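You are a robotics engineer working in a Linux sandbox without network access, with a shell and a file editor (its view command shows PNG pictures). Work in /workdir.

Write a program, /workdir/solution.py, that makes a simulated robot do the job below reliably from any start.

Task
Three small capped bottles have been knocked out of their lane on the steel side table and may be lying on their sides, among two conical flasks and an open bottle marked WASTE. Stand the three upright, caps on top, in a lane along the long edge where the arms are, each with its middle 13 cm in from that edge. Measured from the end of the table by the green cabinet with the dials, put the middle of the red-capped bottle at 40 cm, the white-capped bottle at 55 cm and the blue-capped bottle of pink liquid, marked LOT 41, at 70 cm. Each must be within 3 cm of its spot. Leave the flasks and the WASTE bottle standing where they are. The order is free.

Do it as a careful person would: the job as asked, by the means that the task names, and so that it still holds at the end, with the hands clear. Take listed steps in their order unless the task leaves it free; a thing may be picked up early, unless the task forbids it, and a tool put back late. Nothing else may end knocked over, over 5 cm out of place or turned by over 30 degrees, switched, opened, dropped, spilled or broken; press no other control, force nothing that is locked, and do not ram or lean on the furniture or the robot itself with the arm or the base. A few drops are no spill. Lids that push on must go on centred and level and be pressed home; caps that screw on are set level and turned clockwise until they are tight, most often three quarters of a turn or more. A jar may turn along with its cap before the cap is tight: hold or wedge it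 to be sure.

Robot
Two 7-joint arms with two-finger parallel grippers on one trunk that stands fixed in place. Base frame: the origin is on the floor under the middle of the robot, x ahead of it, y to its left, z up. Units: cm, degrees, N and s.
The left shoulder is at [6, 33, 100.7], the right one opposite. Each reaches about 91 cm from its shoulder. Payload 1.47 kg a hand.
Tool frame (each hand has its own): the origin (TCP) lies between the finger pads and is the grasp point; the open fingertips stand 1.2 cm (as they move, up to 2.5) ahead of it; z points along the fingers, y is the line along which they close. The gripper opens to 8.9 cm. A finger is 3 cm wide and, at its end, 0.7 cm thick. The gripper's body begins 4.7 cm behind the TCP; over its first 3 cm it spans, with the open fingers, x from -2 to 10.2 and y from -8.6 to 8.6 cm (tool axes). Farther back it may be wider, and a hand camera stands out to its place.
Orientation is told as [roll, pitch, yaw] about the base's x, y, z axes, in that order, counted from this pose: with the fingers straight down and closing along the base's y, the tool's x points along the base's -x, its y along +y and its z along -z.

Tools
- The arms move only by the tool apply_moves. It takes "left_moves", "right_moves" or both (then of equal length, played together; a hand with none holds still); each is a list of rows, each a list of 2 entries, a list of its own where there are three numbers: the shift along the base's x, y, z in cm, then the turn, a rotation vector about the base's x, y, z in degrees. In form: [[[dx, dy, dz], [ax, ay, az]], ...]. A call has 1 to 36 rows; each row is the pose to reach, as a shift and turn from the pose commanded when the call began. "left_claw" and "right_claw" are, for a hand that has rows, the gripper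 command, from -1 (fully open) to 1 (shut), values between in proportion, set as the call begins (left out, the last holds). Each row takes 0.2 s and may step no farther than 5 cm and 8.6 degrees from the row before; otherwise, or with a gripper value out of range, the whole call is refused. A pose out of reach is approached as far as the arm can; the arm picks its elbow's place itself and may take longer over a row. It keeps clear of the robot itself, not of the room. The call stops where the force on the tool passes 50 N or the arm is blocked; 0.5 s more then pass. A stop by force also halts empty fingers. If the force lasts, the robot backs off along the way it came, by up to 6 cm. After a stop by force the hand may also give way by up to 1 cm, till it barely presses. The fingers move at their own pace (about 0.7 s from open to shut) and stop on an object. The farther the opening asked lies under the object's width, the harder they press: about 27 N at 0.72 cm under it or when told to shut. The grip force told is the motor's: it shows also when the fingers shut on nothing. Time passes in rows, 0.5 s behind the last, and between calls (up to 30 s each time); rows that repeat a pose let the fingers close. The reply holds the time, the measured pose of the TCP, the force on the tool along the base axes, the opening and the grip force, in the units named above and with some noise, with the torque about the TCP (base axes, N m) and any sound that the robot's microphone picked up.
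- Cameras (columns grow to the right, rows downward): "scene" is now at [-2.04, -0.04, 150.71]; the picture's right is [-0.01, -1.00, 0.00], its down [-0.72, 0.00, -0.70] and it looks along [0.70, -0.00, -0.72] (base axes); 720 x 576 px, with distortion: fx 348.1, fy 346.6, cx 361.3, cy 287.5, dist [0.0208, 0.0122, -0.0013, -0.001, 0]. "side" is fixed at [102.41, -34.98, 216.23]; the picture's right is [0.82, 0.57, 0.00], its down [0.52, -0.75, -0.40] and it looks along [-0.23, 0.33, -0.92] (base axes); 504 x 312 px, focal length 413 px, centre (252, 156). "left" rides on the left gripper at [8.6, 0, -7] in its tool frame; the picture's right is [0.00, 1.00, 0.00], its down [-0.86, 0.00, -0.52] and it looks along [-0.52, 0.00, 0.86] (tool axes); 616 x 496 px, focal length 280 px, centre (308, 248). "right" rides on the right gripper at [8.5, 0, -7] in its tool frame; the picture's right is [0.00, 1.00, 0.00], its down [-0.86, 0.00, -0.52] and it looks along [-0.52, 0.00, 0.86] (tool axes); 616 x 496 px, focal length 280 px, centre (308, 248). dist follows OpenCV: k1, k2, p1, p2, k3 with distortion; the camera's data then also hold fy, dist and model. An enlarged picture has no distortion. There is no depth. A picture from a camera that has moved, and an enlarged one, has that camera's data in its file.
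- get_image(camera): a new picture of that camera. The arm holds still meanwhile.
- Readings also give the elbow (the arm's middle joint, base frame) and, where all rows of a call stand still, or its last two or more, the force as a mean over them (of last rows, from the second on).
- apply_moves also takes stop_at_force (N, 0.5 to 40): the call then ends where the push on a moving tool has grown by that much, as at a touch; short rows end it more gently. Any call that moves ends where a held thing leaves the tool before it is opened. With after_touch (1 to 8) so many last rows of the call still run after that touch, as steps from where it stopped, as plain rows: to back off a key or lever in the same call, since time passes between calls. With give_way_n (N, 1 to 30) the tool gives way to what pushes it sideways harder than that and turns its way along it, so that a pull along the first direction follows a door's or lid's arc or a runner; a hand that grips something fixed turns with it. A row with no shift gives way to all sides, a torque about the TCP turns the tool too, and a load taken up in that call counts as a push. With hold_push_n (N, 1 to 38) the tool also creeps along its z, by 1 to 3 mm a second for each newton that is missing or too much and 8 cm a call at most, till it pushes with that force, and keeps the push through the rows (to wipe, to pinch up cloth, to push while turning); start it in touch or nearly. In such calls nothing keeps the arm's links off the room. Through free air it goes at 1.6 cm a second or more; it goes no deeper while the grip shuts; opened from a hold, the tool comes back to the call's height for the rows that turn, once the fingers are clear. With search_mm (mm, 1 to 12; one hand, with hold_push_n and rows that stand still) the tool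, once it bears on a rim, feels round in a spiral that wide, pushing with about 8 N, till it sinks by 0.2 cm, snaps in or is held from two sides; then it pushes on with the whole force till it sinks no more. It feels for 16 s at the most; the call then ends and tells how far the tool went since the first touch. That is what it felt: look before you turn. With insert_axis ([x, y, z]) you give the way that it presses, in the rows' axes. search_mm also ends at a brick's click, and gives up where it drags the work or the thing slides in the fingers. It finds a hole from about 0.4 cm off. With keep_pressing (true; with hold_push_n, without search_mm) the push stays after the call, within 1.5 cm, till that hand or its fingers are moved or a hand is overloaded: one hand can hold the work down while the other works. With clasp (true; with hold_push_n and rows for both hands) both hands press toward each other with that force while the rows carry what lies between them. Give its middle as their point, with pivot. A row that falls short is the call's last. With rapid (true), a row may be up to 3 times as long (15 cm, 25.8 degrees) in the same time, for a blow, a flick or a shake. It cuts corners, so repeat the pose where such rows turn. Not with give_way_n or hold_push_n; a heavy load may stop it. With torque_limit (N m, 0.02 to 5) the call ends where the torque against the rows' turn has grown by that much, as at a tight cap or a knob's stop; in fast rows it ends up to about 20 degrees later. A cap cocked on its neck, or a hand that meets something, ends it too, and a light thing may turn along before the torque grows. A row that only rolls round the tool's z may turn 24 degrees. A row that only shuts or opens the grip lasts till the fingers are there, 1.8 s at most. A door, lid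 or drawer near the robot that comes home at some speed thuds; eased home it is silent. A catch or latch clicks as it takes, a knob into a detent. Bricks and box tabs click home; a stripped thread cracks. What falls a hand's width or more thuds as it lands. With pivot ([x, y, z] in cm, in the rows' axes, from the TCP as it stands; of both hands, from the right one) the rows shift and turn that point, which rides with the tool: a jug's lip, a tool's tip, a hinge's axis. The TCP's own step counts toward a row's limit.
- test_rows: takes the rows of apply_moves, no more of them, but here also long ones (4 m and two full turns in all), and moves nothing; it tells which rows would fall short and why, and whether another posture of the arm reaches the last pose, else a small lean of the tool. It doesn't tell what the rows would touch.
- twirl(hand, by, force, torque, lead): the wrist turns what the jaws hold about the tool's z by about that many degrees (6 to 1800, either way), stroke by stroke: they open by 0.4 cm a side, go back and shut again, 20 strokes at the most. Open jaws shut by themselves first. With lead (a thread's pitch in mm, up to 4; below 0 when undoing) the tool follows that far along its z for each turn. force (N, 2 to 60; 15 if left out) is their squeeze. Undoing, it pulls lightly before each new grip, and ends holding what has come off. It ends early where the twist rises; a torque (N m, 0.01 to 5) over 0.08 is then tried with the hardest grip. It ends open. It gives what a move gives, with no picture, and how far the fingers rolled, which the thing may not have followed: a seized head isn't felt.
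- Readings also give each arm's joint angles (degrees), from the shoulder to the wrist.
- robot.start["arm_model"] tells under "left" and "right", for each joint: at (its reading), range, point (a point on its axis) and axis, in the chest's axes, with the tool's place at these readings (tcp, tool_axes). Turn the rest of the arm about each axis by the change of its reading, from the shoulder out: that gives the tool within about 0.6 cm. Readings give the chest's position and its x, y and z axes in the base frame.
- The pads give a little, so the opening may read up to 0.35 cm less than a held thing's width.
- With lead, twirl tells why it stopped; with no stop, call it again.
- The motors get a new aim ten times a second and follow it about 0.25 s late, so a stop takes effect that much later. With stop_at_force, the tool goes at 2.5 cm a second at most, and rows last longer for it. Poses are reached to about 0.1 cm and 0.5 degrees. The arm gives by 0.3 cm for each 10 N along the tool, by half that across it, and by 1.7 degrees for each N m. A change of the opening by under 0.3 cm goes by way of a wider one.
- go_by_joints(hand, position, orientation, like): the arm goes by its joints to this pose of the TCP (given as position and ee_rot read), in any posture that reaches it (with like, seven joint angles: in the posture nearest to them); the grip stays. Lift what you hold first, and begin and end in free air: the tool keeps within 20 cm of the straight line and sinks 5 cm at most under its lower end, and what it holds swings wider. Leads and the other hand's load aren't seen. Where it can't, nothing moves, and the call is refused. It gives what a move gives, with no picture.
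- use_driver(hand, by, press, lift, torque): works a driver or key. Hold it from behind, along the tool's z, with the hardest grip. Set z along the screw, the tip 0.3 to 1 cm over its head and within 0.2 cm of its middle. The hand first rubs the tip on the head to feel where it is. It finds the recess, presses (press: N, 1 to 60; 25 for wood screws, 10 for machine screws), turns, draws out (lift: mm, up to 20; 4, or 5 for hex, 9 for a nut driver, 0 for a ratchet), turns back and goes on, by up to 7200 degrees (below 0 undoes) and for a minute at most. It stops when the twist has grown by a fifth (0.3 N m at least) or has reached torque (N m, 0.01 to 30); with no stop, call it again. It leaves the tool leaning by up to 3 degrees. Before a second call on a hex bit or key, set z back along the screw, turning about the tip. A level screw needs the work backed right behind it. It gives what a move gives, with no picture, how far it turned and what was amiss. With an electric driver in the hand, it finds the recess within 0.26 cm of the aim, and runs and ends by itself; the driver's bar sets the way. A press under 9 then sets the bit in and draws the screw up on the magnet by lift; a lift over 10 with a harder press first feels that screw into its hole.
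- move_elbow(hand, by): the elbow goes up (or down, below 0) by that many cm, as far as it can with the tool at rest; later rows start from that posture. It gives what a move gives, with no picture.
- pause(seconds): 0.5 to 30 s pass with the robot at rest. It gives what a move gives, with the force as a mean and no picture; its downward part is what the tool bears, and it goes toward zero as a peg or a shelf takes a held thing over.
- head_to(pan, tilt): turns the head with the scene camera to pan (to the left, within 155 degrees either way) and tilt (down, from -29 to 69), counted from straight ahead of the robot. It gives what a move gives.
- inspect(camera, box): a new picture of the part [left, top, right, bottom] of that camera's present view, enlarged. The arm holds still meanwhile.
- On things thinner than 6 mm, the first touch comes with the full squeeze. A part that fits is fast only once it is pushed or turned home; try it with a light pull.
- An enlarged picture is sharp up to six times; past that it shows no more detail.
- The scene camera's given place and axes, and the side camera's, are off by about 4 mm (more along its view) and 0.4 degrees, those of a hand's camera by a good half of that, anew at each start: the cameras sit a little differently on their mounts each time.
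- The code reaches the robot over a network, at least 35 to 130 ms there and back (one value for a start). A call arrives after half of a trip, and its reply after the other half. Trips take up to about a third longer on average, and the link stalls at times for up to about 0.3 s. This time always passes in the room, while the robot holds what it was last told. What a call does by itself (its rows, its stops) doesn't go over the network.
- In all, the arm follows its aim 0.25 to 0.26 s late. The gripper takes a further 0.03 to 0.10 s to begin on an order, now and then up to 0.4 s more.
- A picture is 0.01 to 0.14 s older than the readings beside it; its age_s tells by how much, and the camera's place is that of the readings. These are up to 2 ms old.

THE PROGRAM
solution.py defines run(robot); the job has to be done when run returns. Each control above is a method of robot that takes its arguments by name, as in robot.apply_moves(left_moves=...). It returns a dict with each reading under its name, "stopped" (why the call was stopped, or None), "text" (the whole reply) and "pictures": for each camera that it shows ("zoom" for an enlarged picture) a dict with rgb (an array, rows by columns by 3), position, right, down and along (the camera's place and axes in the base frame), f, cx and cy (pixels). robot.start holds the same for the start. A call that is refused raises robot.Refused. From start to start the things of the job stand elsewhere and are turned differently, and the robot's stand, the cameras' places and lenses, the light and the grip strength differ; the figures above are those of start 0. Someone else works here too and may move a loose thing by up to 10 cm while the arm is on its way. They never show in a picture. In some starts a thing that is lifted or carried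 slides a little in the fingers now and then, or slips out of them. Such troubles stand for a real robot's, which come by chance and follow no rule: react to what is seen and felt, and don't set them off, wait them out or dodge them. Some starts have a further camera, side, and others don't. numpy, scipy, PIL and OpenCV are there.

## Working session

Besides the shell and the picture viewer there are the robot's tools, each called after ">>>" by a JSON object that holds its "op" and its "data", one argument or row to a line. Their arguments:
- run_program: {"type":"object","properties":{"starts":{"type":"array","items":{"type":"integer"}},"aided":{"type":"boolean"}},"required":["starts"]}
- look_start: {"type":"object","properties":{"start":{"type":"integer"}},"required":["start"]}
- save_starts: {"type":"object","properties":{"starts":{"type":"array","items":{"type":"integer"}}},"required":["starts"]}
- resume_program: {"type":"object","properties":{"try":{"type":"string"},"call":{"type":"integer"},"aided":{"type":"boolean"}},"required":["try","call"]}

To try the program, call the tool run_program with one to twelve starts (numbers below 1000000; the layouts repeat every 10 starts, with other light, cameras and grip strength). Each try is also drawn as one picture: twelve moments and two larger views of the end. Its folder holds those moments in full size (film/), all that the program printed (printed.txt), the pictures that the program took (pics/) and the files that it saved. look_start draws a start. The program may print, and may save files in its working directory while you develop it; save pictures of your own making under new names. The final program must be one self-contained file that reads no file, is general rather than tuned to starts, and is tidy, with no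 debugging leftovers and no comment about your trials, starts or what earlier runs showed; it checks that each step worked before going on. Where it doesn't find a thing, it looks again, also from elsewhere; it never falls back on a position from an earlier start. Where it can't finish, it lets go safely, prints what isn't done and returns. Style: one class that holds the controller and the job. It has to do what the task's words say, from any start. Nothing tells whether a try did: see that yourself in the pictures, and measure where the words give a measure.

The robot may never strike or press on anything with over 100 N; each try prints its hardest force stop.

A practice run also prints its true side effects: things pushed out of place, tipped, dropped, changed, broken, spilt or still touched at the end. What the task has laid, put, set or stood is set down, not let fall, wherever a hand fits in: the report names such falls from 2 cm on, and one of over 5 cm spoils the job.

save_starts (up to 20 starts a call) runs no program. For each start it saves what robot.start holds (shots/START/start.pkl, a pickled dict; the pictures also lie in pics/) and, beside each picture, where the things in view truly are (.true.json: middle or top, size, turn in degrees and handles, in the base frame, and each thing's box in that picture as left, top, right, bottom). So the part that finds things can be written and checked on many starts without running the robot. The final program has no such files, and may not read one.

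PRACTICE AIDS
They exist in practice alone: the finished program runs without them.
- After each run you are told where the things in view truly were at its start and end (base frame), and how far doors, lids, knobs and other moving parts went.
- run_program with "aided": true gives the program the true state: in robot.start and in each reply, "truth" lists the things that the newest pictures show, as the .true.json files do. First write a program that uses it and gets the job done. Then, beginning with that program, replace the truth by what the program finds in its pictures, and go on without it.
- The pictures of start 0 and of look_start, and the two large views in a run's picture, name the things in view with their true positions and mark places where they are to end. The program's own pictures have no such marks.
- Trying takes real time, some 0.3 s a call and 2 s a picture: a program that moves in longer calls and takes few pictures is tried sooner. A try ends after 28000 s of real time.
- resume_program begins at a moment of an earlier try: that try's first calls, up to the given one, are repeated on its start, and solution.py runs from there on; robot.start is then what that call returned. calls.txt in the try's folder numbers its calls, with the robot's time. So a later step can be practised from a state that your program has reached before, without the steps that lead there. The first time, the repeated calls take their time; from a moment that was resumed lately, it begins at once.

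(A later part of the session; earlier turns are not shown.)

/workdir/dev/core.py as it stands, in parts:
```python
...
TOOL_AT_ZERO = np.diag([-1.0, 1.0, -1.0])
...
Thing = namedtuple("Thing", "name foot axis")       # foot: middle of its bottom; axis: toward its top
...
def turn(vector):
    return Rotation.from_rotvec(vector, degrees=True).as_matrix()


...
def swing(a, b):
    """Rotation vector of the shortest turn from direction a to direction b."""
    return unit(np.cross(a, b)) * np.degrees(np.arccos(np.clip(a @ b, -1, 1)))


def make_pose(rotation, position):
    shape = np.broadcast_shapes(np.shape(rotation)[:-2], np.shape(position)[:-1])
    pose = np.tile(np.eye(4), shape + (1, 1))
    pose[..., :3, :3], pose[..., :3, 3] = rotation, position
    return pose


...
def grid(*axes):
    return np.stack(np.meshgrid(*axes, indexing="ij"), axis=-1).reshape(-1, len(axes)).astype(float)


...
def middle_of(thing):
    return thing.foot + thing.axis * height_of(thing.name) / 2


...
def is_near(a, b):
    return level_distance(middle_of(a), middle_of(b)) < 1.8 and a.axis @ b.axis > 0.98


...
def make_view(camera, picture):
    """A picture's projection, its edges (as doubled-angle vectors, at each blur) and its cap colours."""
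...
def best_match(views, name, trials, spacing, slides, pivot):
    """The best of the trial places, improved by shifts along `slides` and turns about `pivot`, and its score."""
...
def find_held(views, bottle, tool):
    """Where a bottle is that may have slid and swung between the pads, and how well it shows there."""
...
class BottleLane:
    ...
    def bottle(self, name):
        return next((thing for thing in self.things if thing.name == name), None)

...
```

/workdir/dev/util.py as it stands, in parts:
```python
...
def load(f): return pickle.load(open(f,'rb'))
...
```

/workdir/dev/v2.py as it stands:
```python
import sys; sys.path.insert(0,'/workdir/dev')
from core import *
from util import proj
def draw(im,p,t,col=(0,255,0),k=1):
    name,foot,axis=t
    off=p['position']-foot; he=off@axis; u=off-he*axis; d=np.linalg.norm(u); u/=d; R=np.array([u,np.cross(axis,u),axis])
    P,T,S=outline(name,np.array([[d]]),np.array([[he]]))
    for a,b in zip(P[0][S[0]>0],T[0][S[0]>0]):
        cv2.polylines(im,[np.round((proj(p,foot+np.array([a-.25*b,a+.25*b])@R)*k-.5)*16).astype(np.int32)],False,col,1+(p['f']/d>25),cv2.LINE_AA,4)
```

```bash
cd /workdir/runs && awk '/PLAN white/{p=1} p' 014_start1617/log.txt | head -48 | cut -c1-260; echo; awk '/PLAN white/{p=1} p' 014_start2122/log.txt | head -42 | cut -c1-260; ls 014_start1617
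```

```text
PLAN white[64.8, 4.0, 91.8]^ 3.0 ('right', 25, 1, 0, 8.9) [-105.0, [64.8, -8.8, 0.0], [64.8, -8.8, 0.0], 1.2]
  86.6 go_by r [70.8, -8.9, 110.3] w 8.89 g 0.1 Fz 0.3 J [23, 26, 0, 68, -10, 63, -155] E [22, -26, 125]
  89.0 apply r [70.6, -8.8, 97.3] w 8.89 g 0.0 Fz 0.5 J [23, 27, 0, 88, -14, 42, -149] E [22, -26, 124]
 SEEN near red[75.4, -26.6, 88.1][-1.0, -0.01, 0.0] 0.50; blue[64.5, 18.5, 91.1]^ 0.49; waste[91.2, -9.1, 93.4]^ 0.27; flask[88.2, 8.1, 92.5]^ 0.28; flask[85.0, -25.9, 92.5]^ 0.16; white[75.0, -8.6, 88.4][-1.0, -0.02, 0.0] 0.42
   saved g005_near
  test_rows every row is in reach
  95.7 apply r [75.4, -8.6, 88.4] w 8.89 g 0.1 Fz -0.7 J [22, 42, -2, 80, -12, 35, -152] E [27, -24, 119]
  97.6 apply r [75.3, -8.6, 88.4] w 6.07 g 27.8 Fz 1.2 J [22, 42, -2, 80, -12, 35, -152] E [27, -24, 119]
  100.4 apply r [64.9, -8.7, 92.0] w 5.94 g 28.3 Fz 3.5 J [24, 34, -1, 79, -2, 65, -132] E [25, -25, 122]
  103.2 apply r [65.1, -8.8, 93.7] w 5.94 g 27.4 Fz 5.0 J [4, 34, 5, 86, 50, 69, -111] E [27, -31, 122]
  106.0 apply r [64.6, 4.1, 92.3] w 5.94 g 28.1 Fz -3.0 J [8, 33, 16, 99, 85, 42, -123] E [26, -29, 123]
 SEEN held white[64.7, 4.4, 91.0][0.17, 0.69, 0.71] 0.34
   saved g006_held
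EVENT slid [-0.08  0.35 -2.02] 44.9
  110.1 apply r [65.0, -8.7, 95.5] w 5.94 g 27.5 Fz -3.1 J [2, 33, 7, 85, 48, 70, -108] E [26, -32, 122]
  112.9 apply r [65.0, -8.7, 93.7] w 5.94 g 27.5 Fz -3.7 J [24, 33, -1, 77, -2, 68, -132] E [25, -25, 123]
  115.9 apply r [75.2, -8.5, 90.5] w 5.94 g 28.1 Fz -2.5 J [20, 40, 1, 78, -14, 39, -151] E [28, -25, 120]
  117.2 apply r [75.2, -8.6, 89.9] w 5.94 g 27.9 Fz -2.8 J [20, 41, 1, 79, -14, 38, -151] E [27, -25, 119] !! TOUCH
  118.3 apply r [75.2, -8.6, 89.9] w 8.87 g 0.1 Fz 0.4 J [20, 41, 1, 79, -14, 38, -151] E [27, -25, 119]
  120.1 apply r [71.0, -8.7, 99.0] w 8.87 g 0.1 Fz -0.2 J [20, 27, 3, 85, -14, 45, -150] E [23, -26, 125]
  121.7 apply r [71.0, -8.4, 110.1] w 8.87 g 0.0 Fz 0.5 J [20, 28, 5, 66, -12, 64, -154] E [23, -26, 124]
EVENT failure ('white', 'right', 25, 1)
  124.3 go_by r [46.0, -31.0, 115.7] w 8.87 g 0.1 Fz 0.5 J [-18, -45, -1, 148, 74, 54, -93] E [-10, -28, 125]
 SEEN survey red[75.3, -26.6, 88.1][-1.0, -0.04, 0.0] 0.63; blue[64.6, 18.4, 91.1]^ 0.74; waste[90.7, -9.4, 93.4]^ 0.29; white[77.4, -8.5, 88.4][-1.0, -0.03, 0.0] 0.32; flask[88.2, 8.0, 92.5]^ 0.30; flask[85.0, -26.2, 92.5]^ 0.25
   saved g007_survey
PLAN white[64.8, 4.0, 91.8]^ 4.6 ('right', 35, 1, -5, 8.9) [-105.0, [64.8, -2.5, 0.0], [64.8, -2.5, 0.0], 1.2]
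  138.2 go_by r [71.9, -8.2, 110.2] w 8.87 g 0.0 Fz 0.1 J [24, 23, 1, 78, -21, 50, -142] E [21, -26, 126]
  140.4 apply r [72.1, -8.1, 96.6] w 8.87 g 0.1 Fz -0.3 J [24, 27, -1, 93, -29, 32, -132] E [23, -26, 124]
 SEEN near red[75.3, -25.5, 88.1][-0.97, -0.24, 0.0] 0.40; blue[64.5, 18.5, 91.1]^ 0.49; waste[92.3, -9.4, 93.4]^ 0.21; flask[88.1, 8.0, 92.5]^ 0.32; flask[85.3, -25.9, 92.5]^ 0.13; white[77.6, -8.3, 88.4][-1.0, -0.04, 0.0] 0.36
   saved g008_near
  test_rows every row is in reach
  147.3 apply r [77.9, -8.2, 88.3] w 8.87 g 0.0 Fz 0.4 J [22, 44, -1, 80, -29, 27, -134] E [28, -24, 118]
  148.7 apply r [77.9, -8.2, 88.3] w 5.96 g 28.2 Fz 0.2 J [22, 44, -1, 80, -29, 26, -134] E [29, -24, 118]
  151.5 apply r [64.8, -2.5, 90.6] w 5.96 g 28.4 Fz -3.1 J [34, 30, -3, 93, -24, 43, -118] E [22, -23, 124]
  154.4 apply r [65.0, -2.3, 93.8] w 5.96 g 27.9 Fz -3.6 J [15, 40, 7, 69, 23, 71, -94] E [28, -27, 120]
  157.0 apply r [64.8, 3.9, 92.6] w 5.96 g 28.0 Fz -3.1 J [11, 30, 18, 99, 71, 32, -106] E [25, -28, 124]
 SEEN held white[65.0, 5.0, 92.5][0.03, 0.1, 0.99] 0.35
   saved g009_held
EVENT slid [ 0.23  0.99 -0.51] 5.8
  159.0 apply r [64.5, 3.0, 93.2] w 5.96 g 28.1 Fz -3.8 J [6, 30, 21, 101, 80, 34, -116] E [24, -29, 124]
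 SEEN held white[64.9, 4.1, 93.1]^ 0.35
   saved g010_held
 hold [0.07 0.08 0.02] 0.7
  160.8 apply r [64.4, 2.9, 93.1] w 5.96 g 28.3 Fz -3.3 J [5, 30, 21, 102, 81, 35, -117] E [25, -30, 124]
  162.9 apply r [64.5, 2.9, 91.7] w 5.96 g 27.9 Fz -2.3 J [5, 31, 21, 101, 82, 34, -119] E [25, -29, 123] !! TOUCH
  164.3 apply r [64.5, 2.9, 91.7] w 8.87 g 0.0 Fz 0.0 J [5, 32, 21, 101, 82, 34, -119] E [25, -29, 123]
  166.1 apply r [61.9, -5.5, 96.5] w 8.87 g 0.0 Fz -0.3 J [-3, 17, 19, 113, 80, 44, -118] E [19, -32, 127]
  167.5 apply r [62.0, -5.5, 110.2] w 8.87 g 0.1 Fz 0.0 J [-3, 8, 17, 106, 68, 52, -97] E [15, -32, 129]

PLAN white[60.2, -1.3, 91.4]^ 1.2 ('right', 25, 1, 0, 8.9) [-120.0, [63.4, -1.6, 0.0], [60.2, -1.4, 0.0], 1.2]
  79.0 go_by r [59.3, -1.6, 109.8] w 8.88 g 0.1 Fz -0.6 J [33, 11, 2, 89, -16, 60, -141] E [15, -27, 128]
  80.4 apply r [59.4, -1.6, 97.0] w 8.88 g 0.1 Fz -1.2 J [32, 15, 2, 106, -22, 40, -133] E [16, -26, 128]
 SEEN near red[64.0, -17.4, 87.7][-1.0, -0.03, 0.0] 0.52; blue[60.3, 13.7, 90.7]^ 0.56; waste[79.6, -0.1, 93.0]^ 0.26; flask[76.7, 16.8, 92.1]^ 0.32; flask[73.8, -17.1, 92.1]^ 0.19; white[64.0, -1.4, 88.0][-1.0, -0.02, 0.0] 0.40
   saved g005_near
  test_rows every row is in reach
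  87.1 apply r [64.2, -1.4, 88.1] w 8.88 g 0.0 Fz 0.5 J [30, 29, 0, 100, -24, 31, -132] E [22, -23, 124]
  89.0 apply r [64.2, -1.4, 88.1] w 6.03 g 28.0 Fz -0.3 J [31, 29, 0, 100, -24, 31, -131] E [22, -23, 124]
  92.0 apply r [62.4, -1.5, 93.9] w 0.2 g 6.8 Fz 15.6 J [20, 39, 4, 68, 17, 76, -104] E [27, -25, 120]
  92.8 apply r [62.4, -1.4, 93.9] w 0.0 g 22.9 Fz 0.2 J [20, 39, 4, 68, 17, 76, -104] E [27, -25, 120] !! stopped in row 1 (right hand): the held thing left the tool; the commanded pose is now the measured one
  94.5 apply r [57.7, -6.4, 109.8] w 0.0 g 21.8 Fz -0.3 J [16, 25, 5, 64, 17, 94, -101] E [22, -28, 125]
  96.2 apply r [57.7, -6.4, 109.7] w 8.87 g 0.0 Fz 0.6 J [16, 25, 5, 64, 17, 94, -101] E [23, -28, 125]
EVENT failure ('white', 'right', 25, 1)
  98.8 go_by r [46.0, -31.0, 115.7] w 8.87 g 0.0 Fz -0.6 J [-18, -45, -1, 149, 74, 54, -93] E [-10, -28, 125]
 SEEN survey red[63.6, -17.4, 87.7][-1.0, -0.05, 0.0] 0.61; blue[60.1, 13.6, 90.7]^ 0.75; waste[79.0, -0.1, 93.0]^ 0.44; white[61.1, 0.6, 88.0][-0.61, 0.79, 0.0] 0.36; flask[76.5, 16.9, 92.1]^ 0.37; flask[73.5, -16.9, 92.1]^ 0.34
   saved g006_survey
PLAN white[60.2, -1.3, 91.4]^ 2.9 ('left', 25, 1, 0, 8.9) [-105.0, [60.2, -1.4, 0.0], [60.2, -1.4, 0.0], 1.2]
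  116.7 go_by l [58.6, 3.8, 109.9] w 8.88 g 0.1 Fz -0.2 J [18, 7, 8, 95, 12, 56, 148] E [14, 30, 129]
  118.2 apply l [58.7, 3.8, 97.0] w 8.88 g 0.1 Fz 1.1 J [18, 11, 8, 111, 16, 36, 142] E [16, 29, 129]
 SEEN near red[63.6, -17.7, 87.7][-1.0, -0.0, 0.0] 0.55; blue[60.3, 13.5, 90.7]^ 0.33; waste[79.0, -0.2, 93.0]^ 0.35; flask[76.3, 16.5, 92.1]^ 0.13; flask[73.8, -17.3, 92.1]^ 0.36; white[61.3, 0.4, 88.0][-0.6, 0.8, 0.0] 0.30
   saved g007_near
  test_rows every row is in reach
  124.9 apply l [61.4, 0.2, 88.1] w 8.88 g 0.1 Fz -0.4 J [21, 25, 8, 107, 15, 26, 143] E [22, 26, 125]
  126.3 apply l [61.4, 0.2, 88.1] w 5.97 g 27.6 Fz 0.2 J [22, 25, 8, 107, 15, 26, 143] E [22, 26, 125]
  129.1 apply l [60.2, -1.4, 92.5] w 5.97 g 27.5 Fz -3.7 J [37, 46, 3, 58, -19, 86, 118] E [26, 18, 117]
  131.8 apply l [60.1, -1.3, 92.6] w 5.97 g 27.7 Fz -2.4 J [54, 28, -8, 105, -80, 56, 125] E [18, 19, 124]
 SEEN held white[60.3, -1.3, 92.6][0.02, 0.01, 1.0] 0.17
   saved g008_held
 hold [0. 0. 0.] 0.0
  133.7 apply l [60.1, -1.3, 92.6] w 5.97 g 28.0 Fz -3.9 J [54, 28, -8, 105, -80, 56, 125] E [18, 19, 124]
  135.8 apply l [60.1, -1.4, 91.1] w 5.97 g 28.6 Fz -1.9 J [54, 29, -8, 104, -81, 55, 127] E [18, 18, 124] !! TOUCH
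  137.2 apply l [60.2, -1.4, 91.2] w 8.87 g 0.1 Fz -0.6 J [54, 29, -8, 104, -81, 55, 127] E [18, 18, 124]
  138.8 apply l [51.7, -4.5, 95.4] w 8.87 g 0.0 Fz 0.8 J [61, 20, -3, 110, -75, 65, 125] E [14, 20, 126]
  140.4 apply l [51.8, -4.9, 109.6] w 8.87 g 0.0 Fz -0.5 J [61, 11, -2, 102, -69, 72, 107] E [12, 24, 128]
  145.2 go_by l [46.0, 31.0, 115.7] w 8.87 g 0.1 Fz -0.8 J [-18, -45, -1, 149, 75, 54, -93] E [-10, 28, 125]
 SEEN survey red[63.6, -17.3, 87.7][-1.0, -0.05, 0.0] 0.63; blue[60.1, 13.5, 90.7]^ 0.75; waste[79.1, -0.1, 93.0]^ 0.43; white[60.1, -1.6, 91.4]^ 0.37; flask[76.5, 16.8, 92.1]^ 0.37; flask[73.6, -17.0, 92.1]^ 0.34
   saved g009_survey
PLAN red[60.3, -16.3, 90.7]^ 4.5 ('right', 25, 1, -5, 8.9) [-135.0, [60.3, -16.4, 0.0], [60.3, -16.4, 0.0], 1.2]
  155.0 go_by r [59.4, -17.1, 109.9] w 8.87 g 0.1 Fz 1.0 J [16, -3, 3, 107, -11, 53, -154] E [10, -32, 130]
  156.4 apply r [59.5, -17.3, 96.8] w 8.87 g 0.0 Fz 0.4 J [16, 3, 3, 122, -16, 32, -148] E [12, -31, 130]
 SEEN near blue[60.2, 13.5, 90.7]^ 0.49; waste[79.3, -0.0, 93.0]^ 0.33; white[60.3, -1.5, 91.4]^ 0.28; flask[76.6, 16.9, 92.1]^ 0.28; flask[74.4, -17.0, 92.1]^ 0.19; red[64.2, -17.5, 87.7][-1.0, -0.02, 0.0] 0.69
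   saved g010_near
calls.txt
film
film.png
g000_table.pkl
g001_survey.pkl
g002_near.pkl
g003_held.pkl
g004_survey.pkl
g005_near.pkl
g006_held.pkl
g007_survey.pkl
g008_near.pkl
g009_held.pkl
g010_held.pkl
g011_survey.pkl
g012_near.pkl
g013_held.pkl
g014_survey.pkl
log.txt
pics
printed.txt
solution.py
start.pkl
```

View /workdir/runs/014_start1617/film.png

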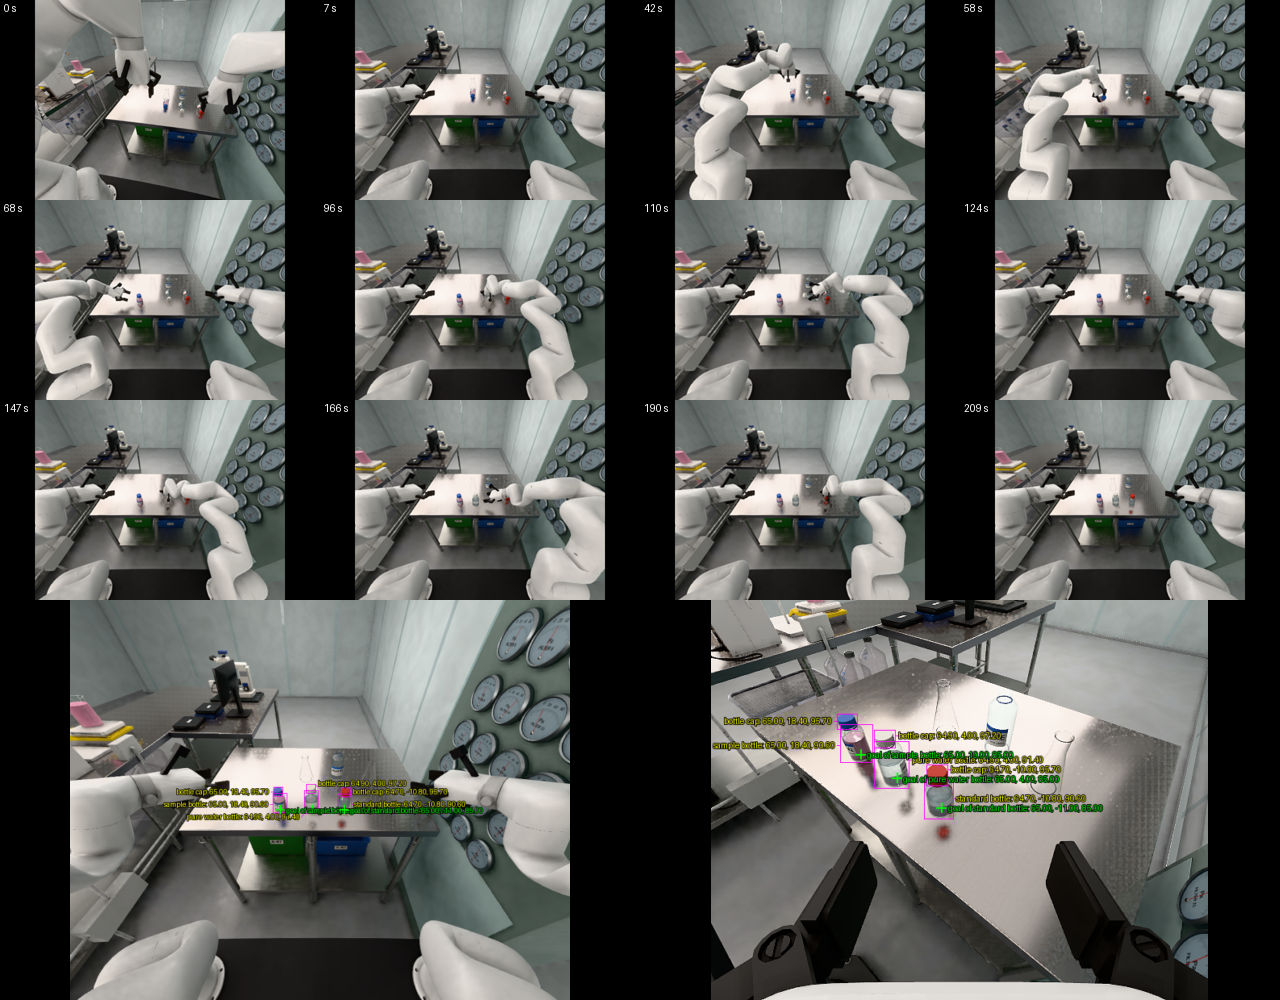

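```bash
cd /workdir/dev && cat show.py && python3 show.py 1 ../runs/014_start1617/g006_held.pkl ../runs/014_start2122/g008_held.pkl
```

```text
import sys; sys.path.insert(0,'/workdir/dev')
from util import load,glob,pose,mont,line
from v2 import *
ims=[]; scale=float(sys.argv[1])
for f in sys.argv[2:]:
    g=load(f)
    for p in g['pics'][-3:]:
        im=p['rgb'].copy()
        for t,s in g['seen']: draw(im,p,t)
        if 'expected' in g: draw(im,p,g['expected'],(255,255,0))
        if g['tag']=='table':
            C=transform(g['table'],np.array([[0,0,0],[0,110,0],[73,110,0],[73,0,0],[0,0,0.]]))
            for a,b in zip(C,C[1:]): line(im,p,a,b,(0,255,0))
        ims.append(im)
mont(ims,3,'/tmp/a.png',scale)
```

View /tmp/a.png

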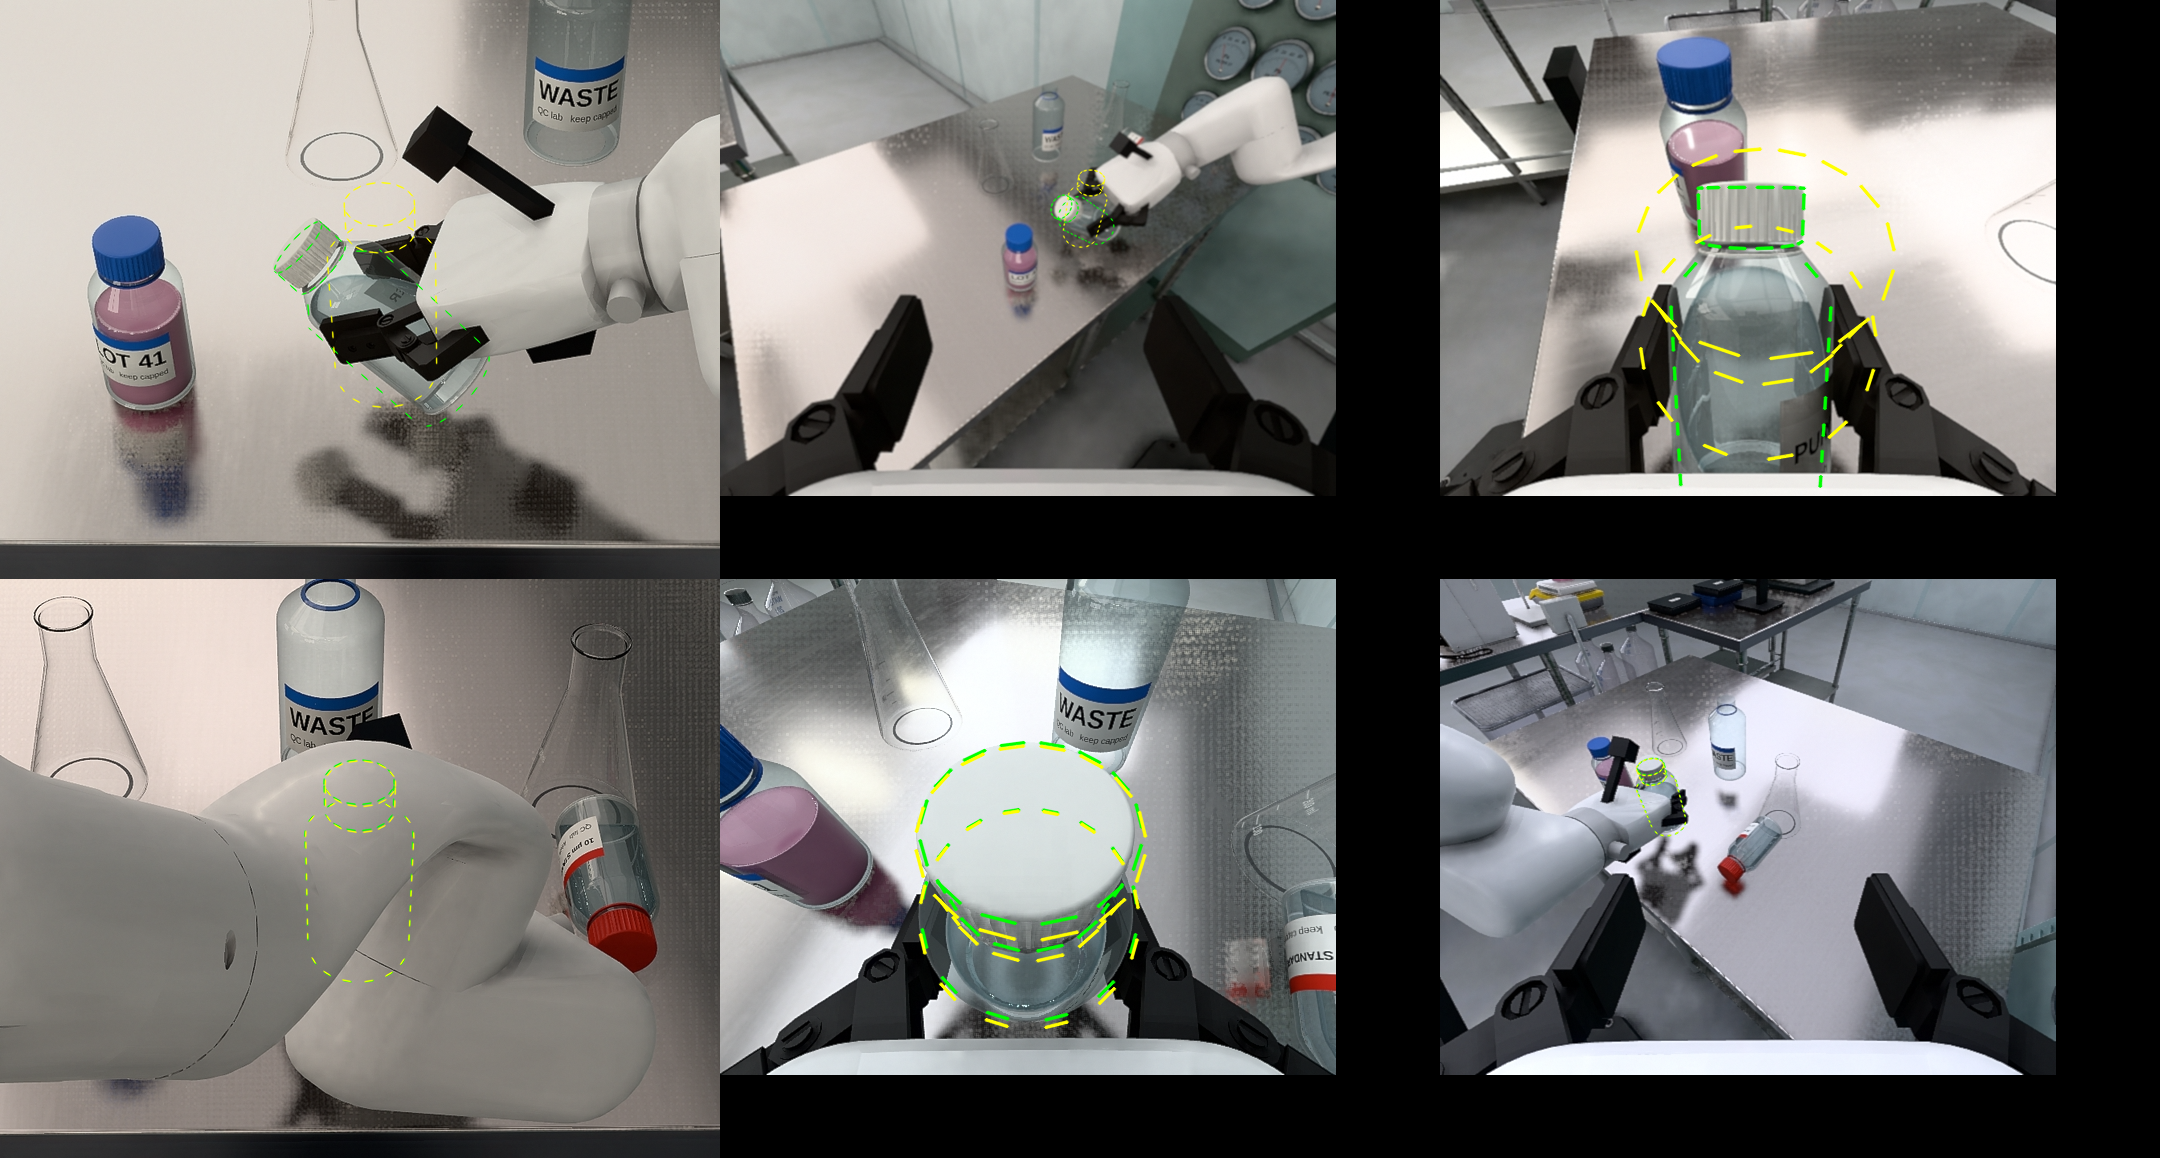

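```bash
cd /workdir/dev && cat > t_held.py <<'PY'
import sys,glob,time; sys.path.insert(0,'/workdir/dev')
from core import *
from util import load
np.set_printoptions(suppress=True,linewidth=200,precision=1)
def trials_of(bottle,tool,a,b,c):
    closing, grip = tool[:3, 1], tool[:3, 3]
    slides = grid(np.arange(-a, a+.1, 0.25), np.arange(-b, b+.1, 0.5), np.arange(-c, c+1, 5))
    swings = turn(slides[:, 2:] * closing)
    shifts = slides[:, :2] @ [bottle.axis, np.cross(closing, bottle.axis)]
    return np.hstack([grip + swings @ (middle_of(bottle) - grip) + shifts, swings @ bottle.axis])
fs=sorted(glob.glob('/workdir/runs/01[2-9]*/g*_held.pkl'))
for f in fs[int(sys.argv[1])::2]:
    g=load(f)
    if len(g['pics'])<3: continue
    views=[make_view(p['cam'],p) for p in g['pics'][-3:]]; h=g['hand']; st=g['state']; e=Thing(*g['expected'])
    tool=make_pose(Rotation.from_euler('xyz',st[h+'_ee_rot'],degrees=True).as_matrix()@TOOL_AT_ZERO,st[h+'_position'])
    a,sa=find_held(views,e,tool); t0=time.time(); T=trials_of(e,tool,4,2.5,70); b,sb=best_match(views,e.name,T,1.0,np.eye(3),tool[:3,1]); dt=time.time()-t0
    far=(np.linalg.norm(T[:,:3]-middle_of(b),axis=1)>3.2)|(T[:,3:]@b.axis<np.cos(np.radians(32)))
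    c,sc=best_match(views,e.name,T[far],1.0,np.eye(3),tool[:3,1])
    d=lambda x,y:f"{np.linalg.norm(middle_of(x)-middle_of(y)):.1f}/{np.linalg.norm(swing(x.axis,y.axis)):.0f}"
    print(f[14:-9],e.name[0],f'old {d(a,e)} {sa:.2f} wide {d(b,e)} {sb:.2f} rival {d(c,b)} {sc:.2f}','DIFF' if not is_near(a,b) else '')
PY
export OMP_NUM_THREADS=1; (python3 t_held.py 0 > /tmp/m1.txt & python3 t_held.py 1 > /tmp/m2.txt; wait); sort /tmp/m1.txt /tmp/m2.txt
```

```text
012_start1110/g003 r old 0.3/0 0.68 wide 0.3/0 0.68 rival 1.8/7 0.58 
012_start1110/g006 w old 0.2/1 0.33 wide 0.2/1 0.33 rival 3.2/4 0.18 
012_start1110/g009 b old 0.3/0 0.68 wide 0.3/0 0.68 rival 2.2/18 0.54 
012_start1213/g003 r old 0.6/0 0.68 wide 0.6/1 0.68 rival 1.8/12 0.54 
012_start1213/g006 w old 0.3/0 0.35 wide 0.3/0 0.36 rival 3.0/4 0.20 
012_start1213/g009 b old 0.3/1 0.69 wide 0.3/1 0.68 rival 1.5/3 0.55 
012_start201/g003 r old 0.2/2 0.70 wide 0.2/2 0.70 rival 1.4/0 0.60 
012_start201/g006 w old 0.3/0 0.39 wide 0.3/0 0.39 rival 1.9/3 0.23 
012_start201/g009 b old 0.3/0 0.71 wide 0.3/0 0.71 rival 1.8/10 0.56 
012_start302/g003 b old 0.3/0 0.69 wide 0.3/0 0.69 rival 1.7/1 0.55 
012_start302/g006 w old 0.3/0 0.30 wide 0.3/0 0.30 rival 3.5/32 0.15 
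012_start302/g009 r old 0.6/2 0.68 wide 0.6/2 0.68 rival 2.2/25 0.53 
012_start404/g003 b old 0.7/1 0.67 wide 0.5/1 0.67 rival 1.2/2 0.56 
012_start404/g006 w old 0.5/1 0.36 wide 0.4/1 0.36 rival 1.8/3 0.24 
012_start404/g009 r old 0.7/0 0.63 wide 0.7/0 0.63 rival 1.2/8 0.55 
012_start505/g003 b old 1.3/2 0.71 wide 1.3/2 0.71 rival 1.4/0 0.58 
012_start505/g006 w old 2.3/5 0.37 wide 2.3/5 0.37 rival 3.2/31 0.17 
012_start505/g009 r old 0.7/2 0.64 wide 0.7/2 0.64 rival 2.2/4 0.55 
012_start606/g003 b old 0.6/1 0.71 wide 0.7/0 0.71 rival 1.5/1 0.57 
012_start606/g006 w old 0.5/2 0.39 wide 0.5/2 0.39 rival 1.8/3 0.23 
012_start606/g011 r old 0.3/0 0.69 wide 0.3/0 0.69 rival 1.8/0 0.51 
012_start707/g003 b old 0.3/0 0.65 wide 0.3/1 0.64 rival 1.9/21 0.49 
012_start707/g006 w old 0.6/1 0.32 wide 0.6/1 0.28 rival 1.0/3 0.21 
012_start707/g009 r old 0.6/1 0.65 wide 0.6/1 0.65 rival 1.6/4 0.52 
012_start808/g003 b old 0.6/0 0.69 wide 0.6/0 0.69 rival 1.2/1 0.59 
012_start808/g006 w old 0.7/4 0.36 wide 0.7/4 0.36 rival 1.5/21 0.21 
012_start808/g009 r old 0.6/1 0.67 wide 0.6/1 0.67 rival 2.1/15 0.54 
012_start909/g003 b old 0.3/0 0.66 wide 0.3/0 0.67 rival 1.6/1 0.60 
012_start909/g006 w old 0.2/1 0.30 wide 0.2/1 0.30 rival 2.3/2 0.15 
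012_start909/g009 r old 0.3/1 0.68 wide 0.3/1 0.68 rival 1.7/5 0.60 
013_start201/g003 r old 0.4/1 0.70 wide 0.4/1 0.70 rival 2.7/32 0.55 
013_start201/g006 w old 0.3/0 0.39 wide 0.3/0 0.39 rival 2.7/7 0.21 
013_start201/g009 b old 0.4/0 0.70 wide 0.4/0 0.70 rival 0.9/1 0.58 
013_start404/g003 b old 0.6/1 0.67 wide 0.6/1 0.67 rival 1.2/3 0.57 
013_start404/g006 w old 0.3/1 0.32 wide 0.5/1 0.32 rival 4.4/22 0.18 
013_start404/g009 r old 0.4/0 0.68 wide 0.4/0 0.67 rival 1.9/16 0.50 
013_start505/g003 b old 2.3/9 0.71 wide 2.3/9 0.71 rival 1.7/1 0.60 
013_start505/g006 w old 0.3/0 0.33 wide 0.3/0 0.33 rival 2.8/21 0.17 
013_start505/g009 r old 1.8/2 0.68 wide 1.8/2 0.68 rival 1.4/1 0.59 
013_start606/g003 b old 0.4/1 0.70 wide 0.4/1 0.70 rival 2.7/32 0.54 
013_start606/g006 w old 0.3/2 0.38 wide 0.3/2 0.38 rival 1.8/2 0.23 
013_start606/g009 r old 3.0/21 0.43 wide 3.0/22 0.43 rival 1.3/20 0.39 
014_start1314/g003 b old 0.4/1 0.67 wide 0.4/1 0.68 rival 1.0/3 0.60 
014_start1314/g006 w old 0.4/0 0.35 wide 0.4/0 0.35 rival 2.6/1 0.25 
014_start1314/g009 r old 0.5/0 0.53 wide 0.5/0 0.53 rival 1.6/8 0.48 
014_start1415/g003 b old 0.7/1 0.68 wide 0.7/1 0.68 rival 2.0/16 0.55 
014_start1415/g006 w old 0.3/1 0.32 wide 0.3/1 0.32 rival 2.6/3 0.20 
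014_start1415/g009 r old 0.5/1 0.66 wide 0.5/0 0.65 rival 1.7/2 0.54 
014_start1516/g003 b old 0.5/1 0.69 wide 0.5/1 0.69 rival 1.1/2 0.57 
014_start1516/g006 w old 0.6/2 0.34 wide 0.6/2 0.34 rival 2.7/5 0.22 
014_start1516/g009 r old 0.4/0 0.69 wide 0.4/0 0.69 rival 1.5/9 0.55 
014_start1617/g003 b old 0.3/2 0.67 wide 0.3/2 0.67 rival 2.5/33 0.53 
014_start1617/g006 w old 1.6/49 0.34 wide 1.7/48 0.34 rival 3.2/37 0.17 
014_start1617/g009 w old 1.1/6 0.35 wide 1.1/6 0.34 rival 2.4/15 0.18 
014_start1617/g010 w old 0.1/1 0.35 wide 0.2/0 0.34 rival 4.4/2 0.16 
014_start1617/g013 r old 0.4/1 0.68 wide 0.4/1 0.68 rival 1.4/9 0.55 
014_start1718/g003 b old 0.3/0 0.68 wide 0.2/0 0.68 rival 1.7/0 0.60 
014_start1718/g006 w old 0.2/1 0.36 wide 0.2/1 0.36 rival 2.5/4 0.20 
014_start1718/g009 r old 0.5/0 0.68 wide 0.5/1 0.68 rival 1.4/8 0.54 
014_start1819/g003 b old 1.0/0 0.64 wide 1.1/0 0.64 rival 1.6/18 0.51 
014_start1819/g006 w old 0.9/3 0.33 wide 0.9/3 0.33 rival 1.1/21 0.16 
014_start1819/g007 w old 0.6/0 0.34 wide 0.6/1 0.33 rival 2.2/1 0.22 
014_start1819/g010 r old 0.6/0 0.64 wide 0.6/0 0.64 rival 1.5/2 0.51 
014_start1920/g003 r old 0.3/1 0.64 wide 0.3/1 0.65 rival 0.8/1 0.56 
014_start1920/g006 w old 0.5/1 0.35 wide 0.5/1 0.34 rival 2.1/2 0.18 
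014_start1920/g009 b old 0.3/2 0.67 wide 0.3/2 0.67 rival 1.5/2 0.56 
014_start2021/g003 r old 0.3/1 0.69 wide 0.3/1 0.70 rival 1.3/1 0.55 
014_start2021/g006 w old 0.5/1 0.39 wide 0.5/1 0.39 rival 2.3/30 0.21 
014_start2021/g009 b old 0.6/0 0.69 wide 0.6/0 0.69 rival 2.1/14 0.57 
014_start2122/g003 b old 0.2/1 0.67 wide 0.2/1 0.67 rival 1.4/2 0.53 
014_start2122/g008 w old 0.5/0 0.17 wide 0.5/0 0.17 rival 2.6/23 0.15 
014_start2122/g011 r old 0.5/1 0.64 wide 0.5/1 0.65 rival 1.4/10 0.56 
014_start2223/g003 r old 2.4/15 0.73 wide 2.4/15 0.73 rival 1.6/23 0.56 
014_start2223/g006 w old 0.6/2 0.38 wide 0.6/3 0.38 rival 2.7/3 0.19 
014_start2223/g009 b old 0.6/1 0.67 wide 0.6/1 0.67 rival 3.0/34 0.51 
```

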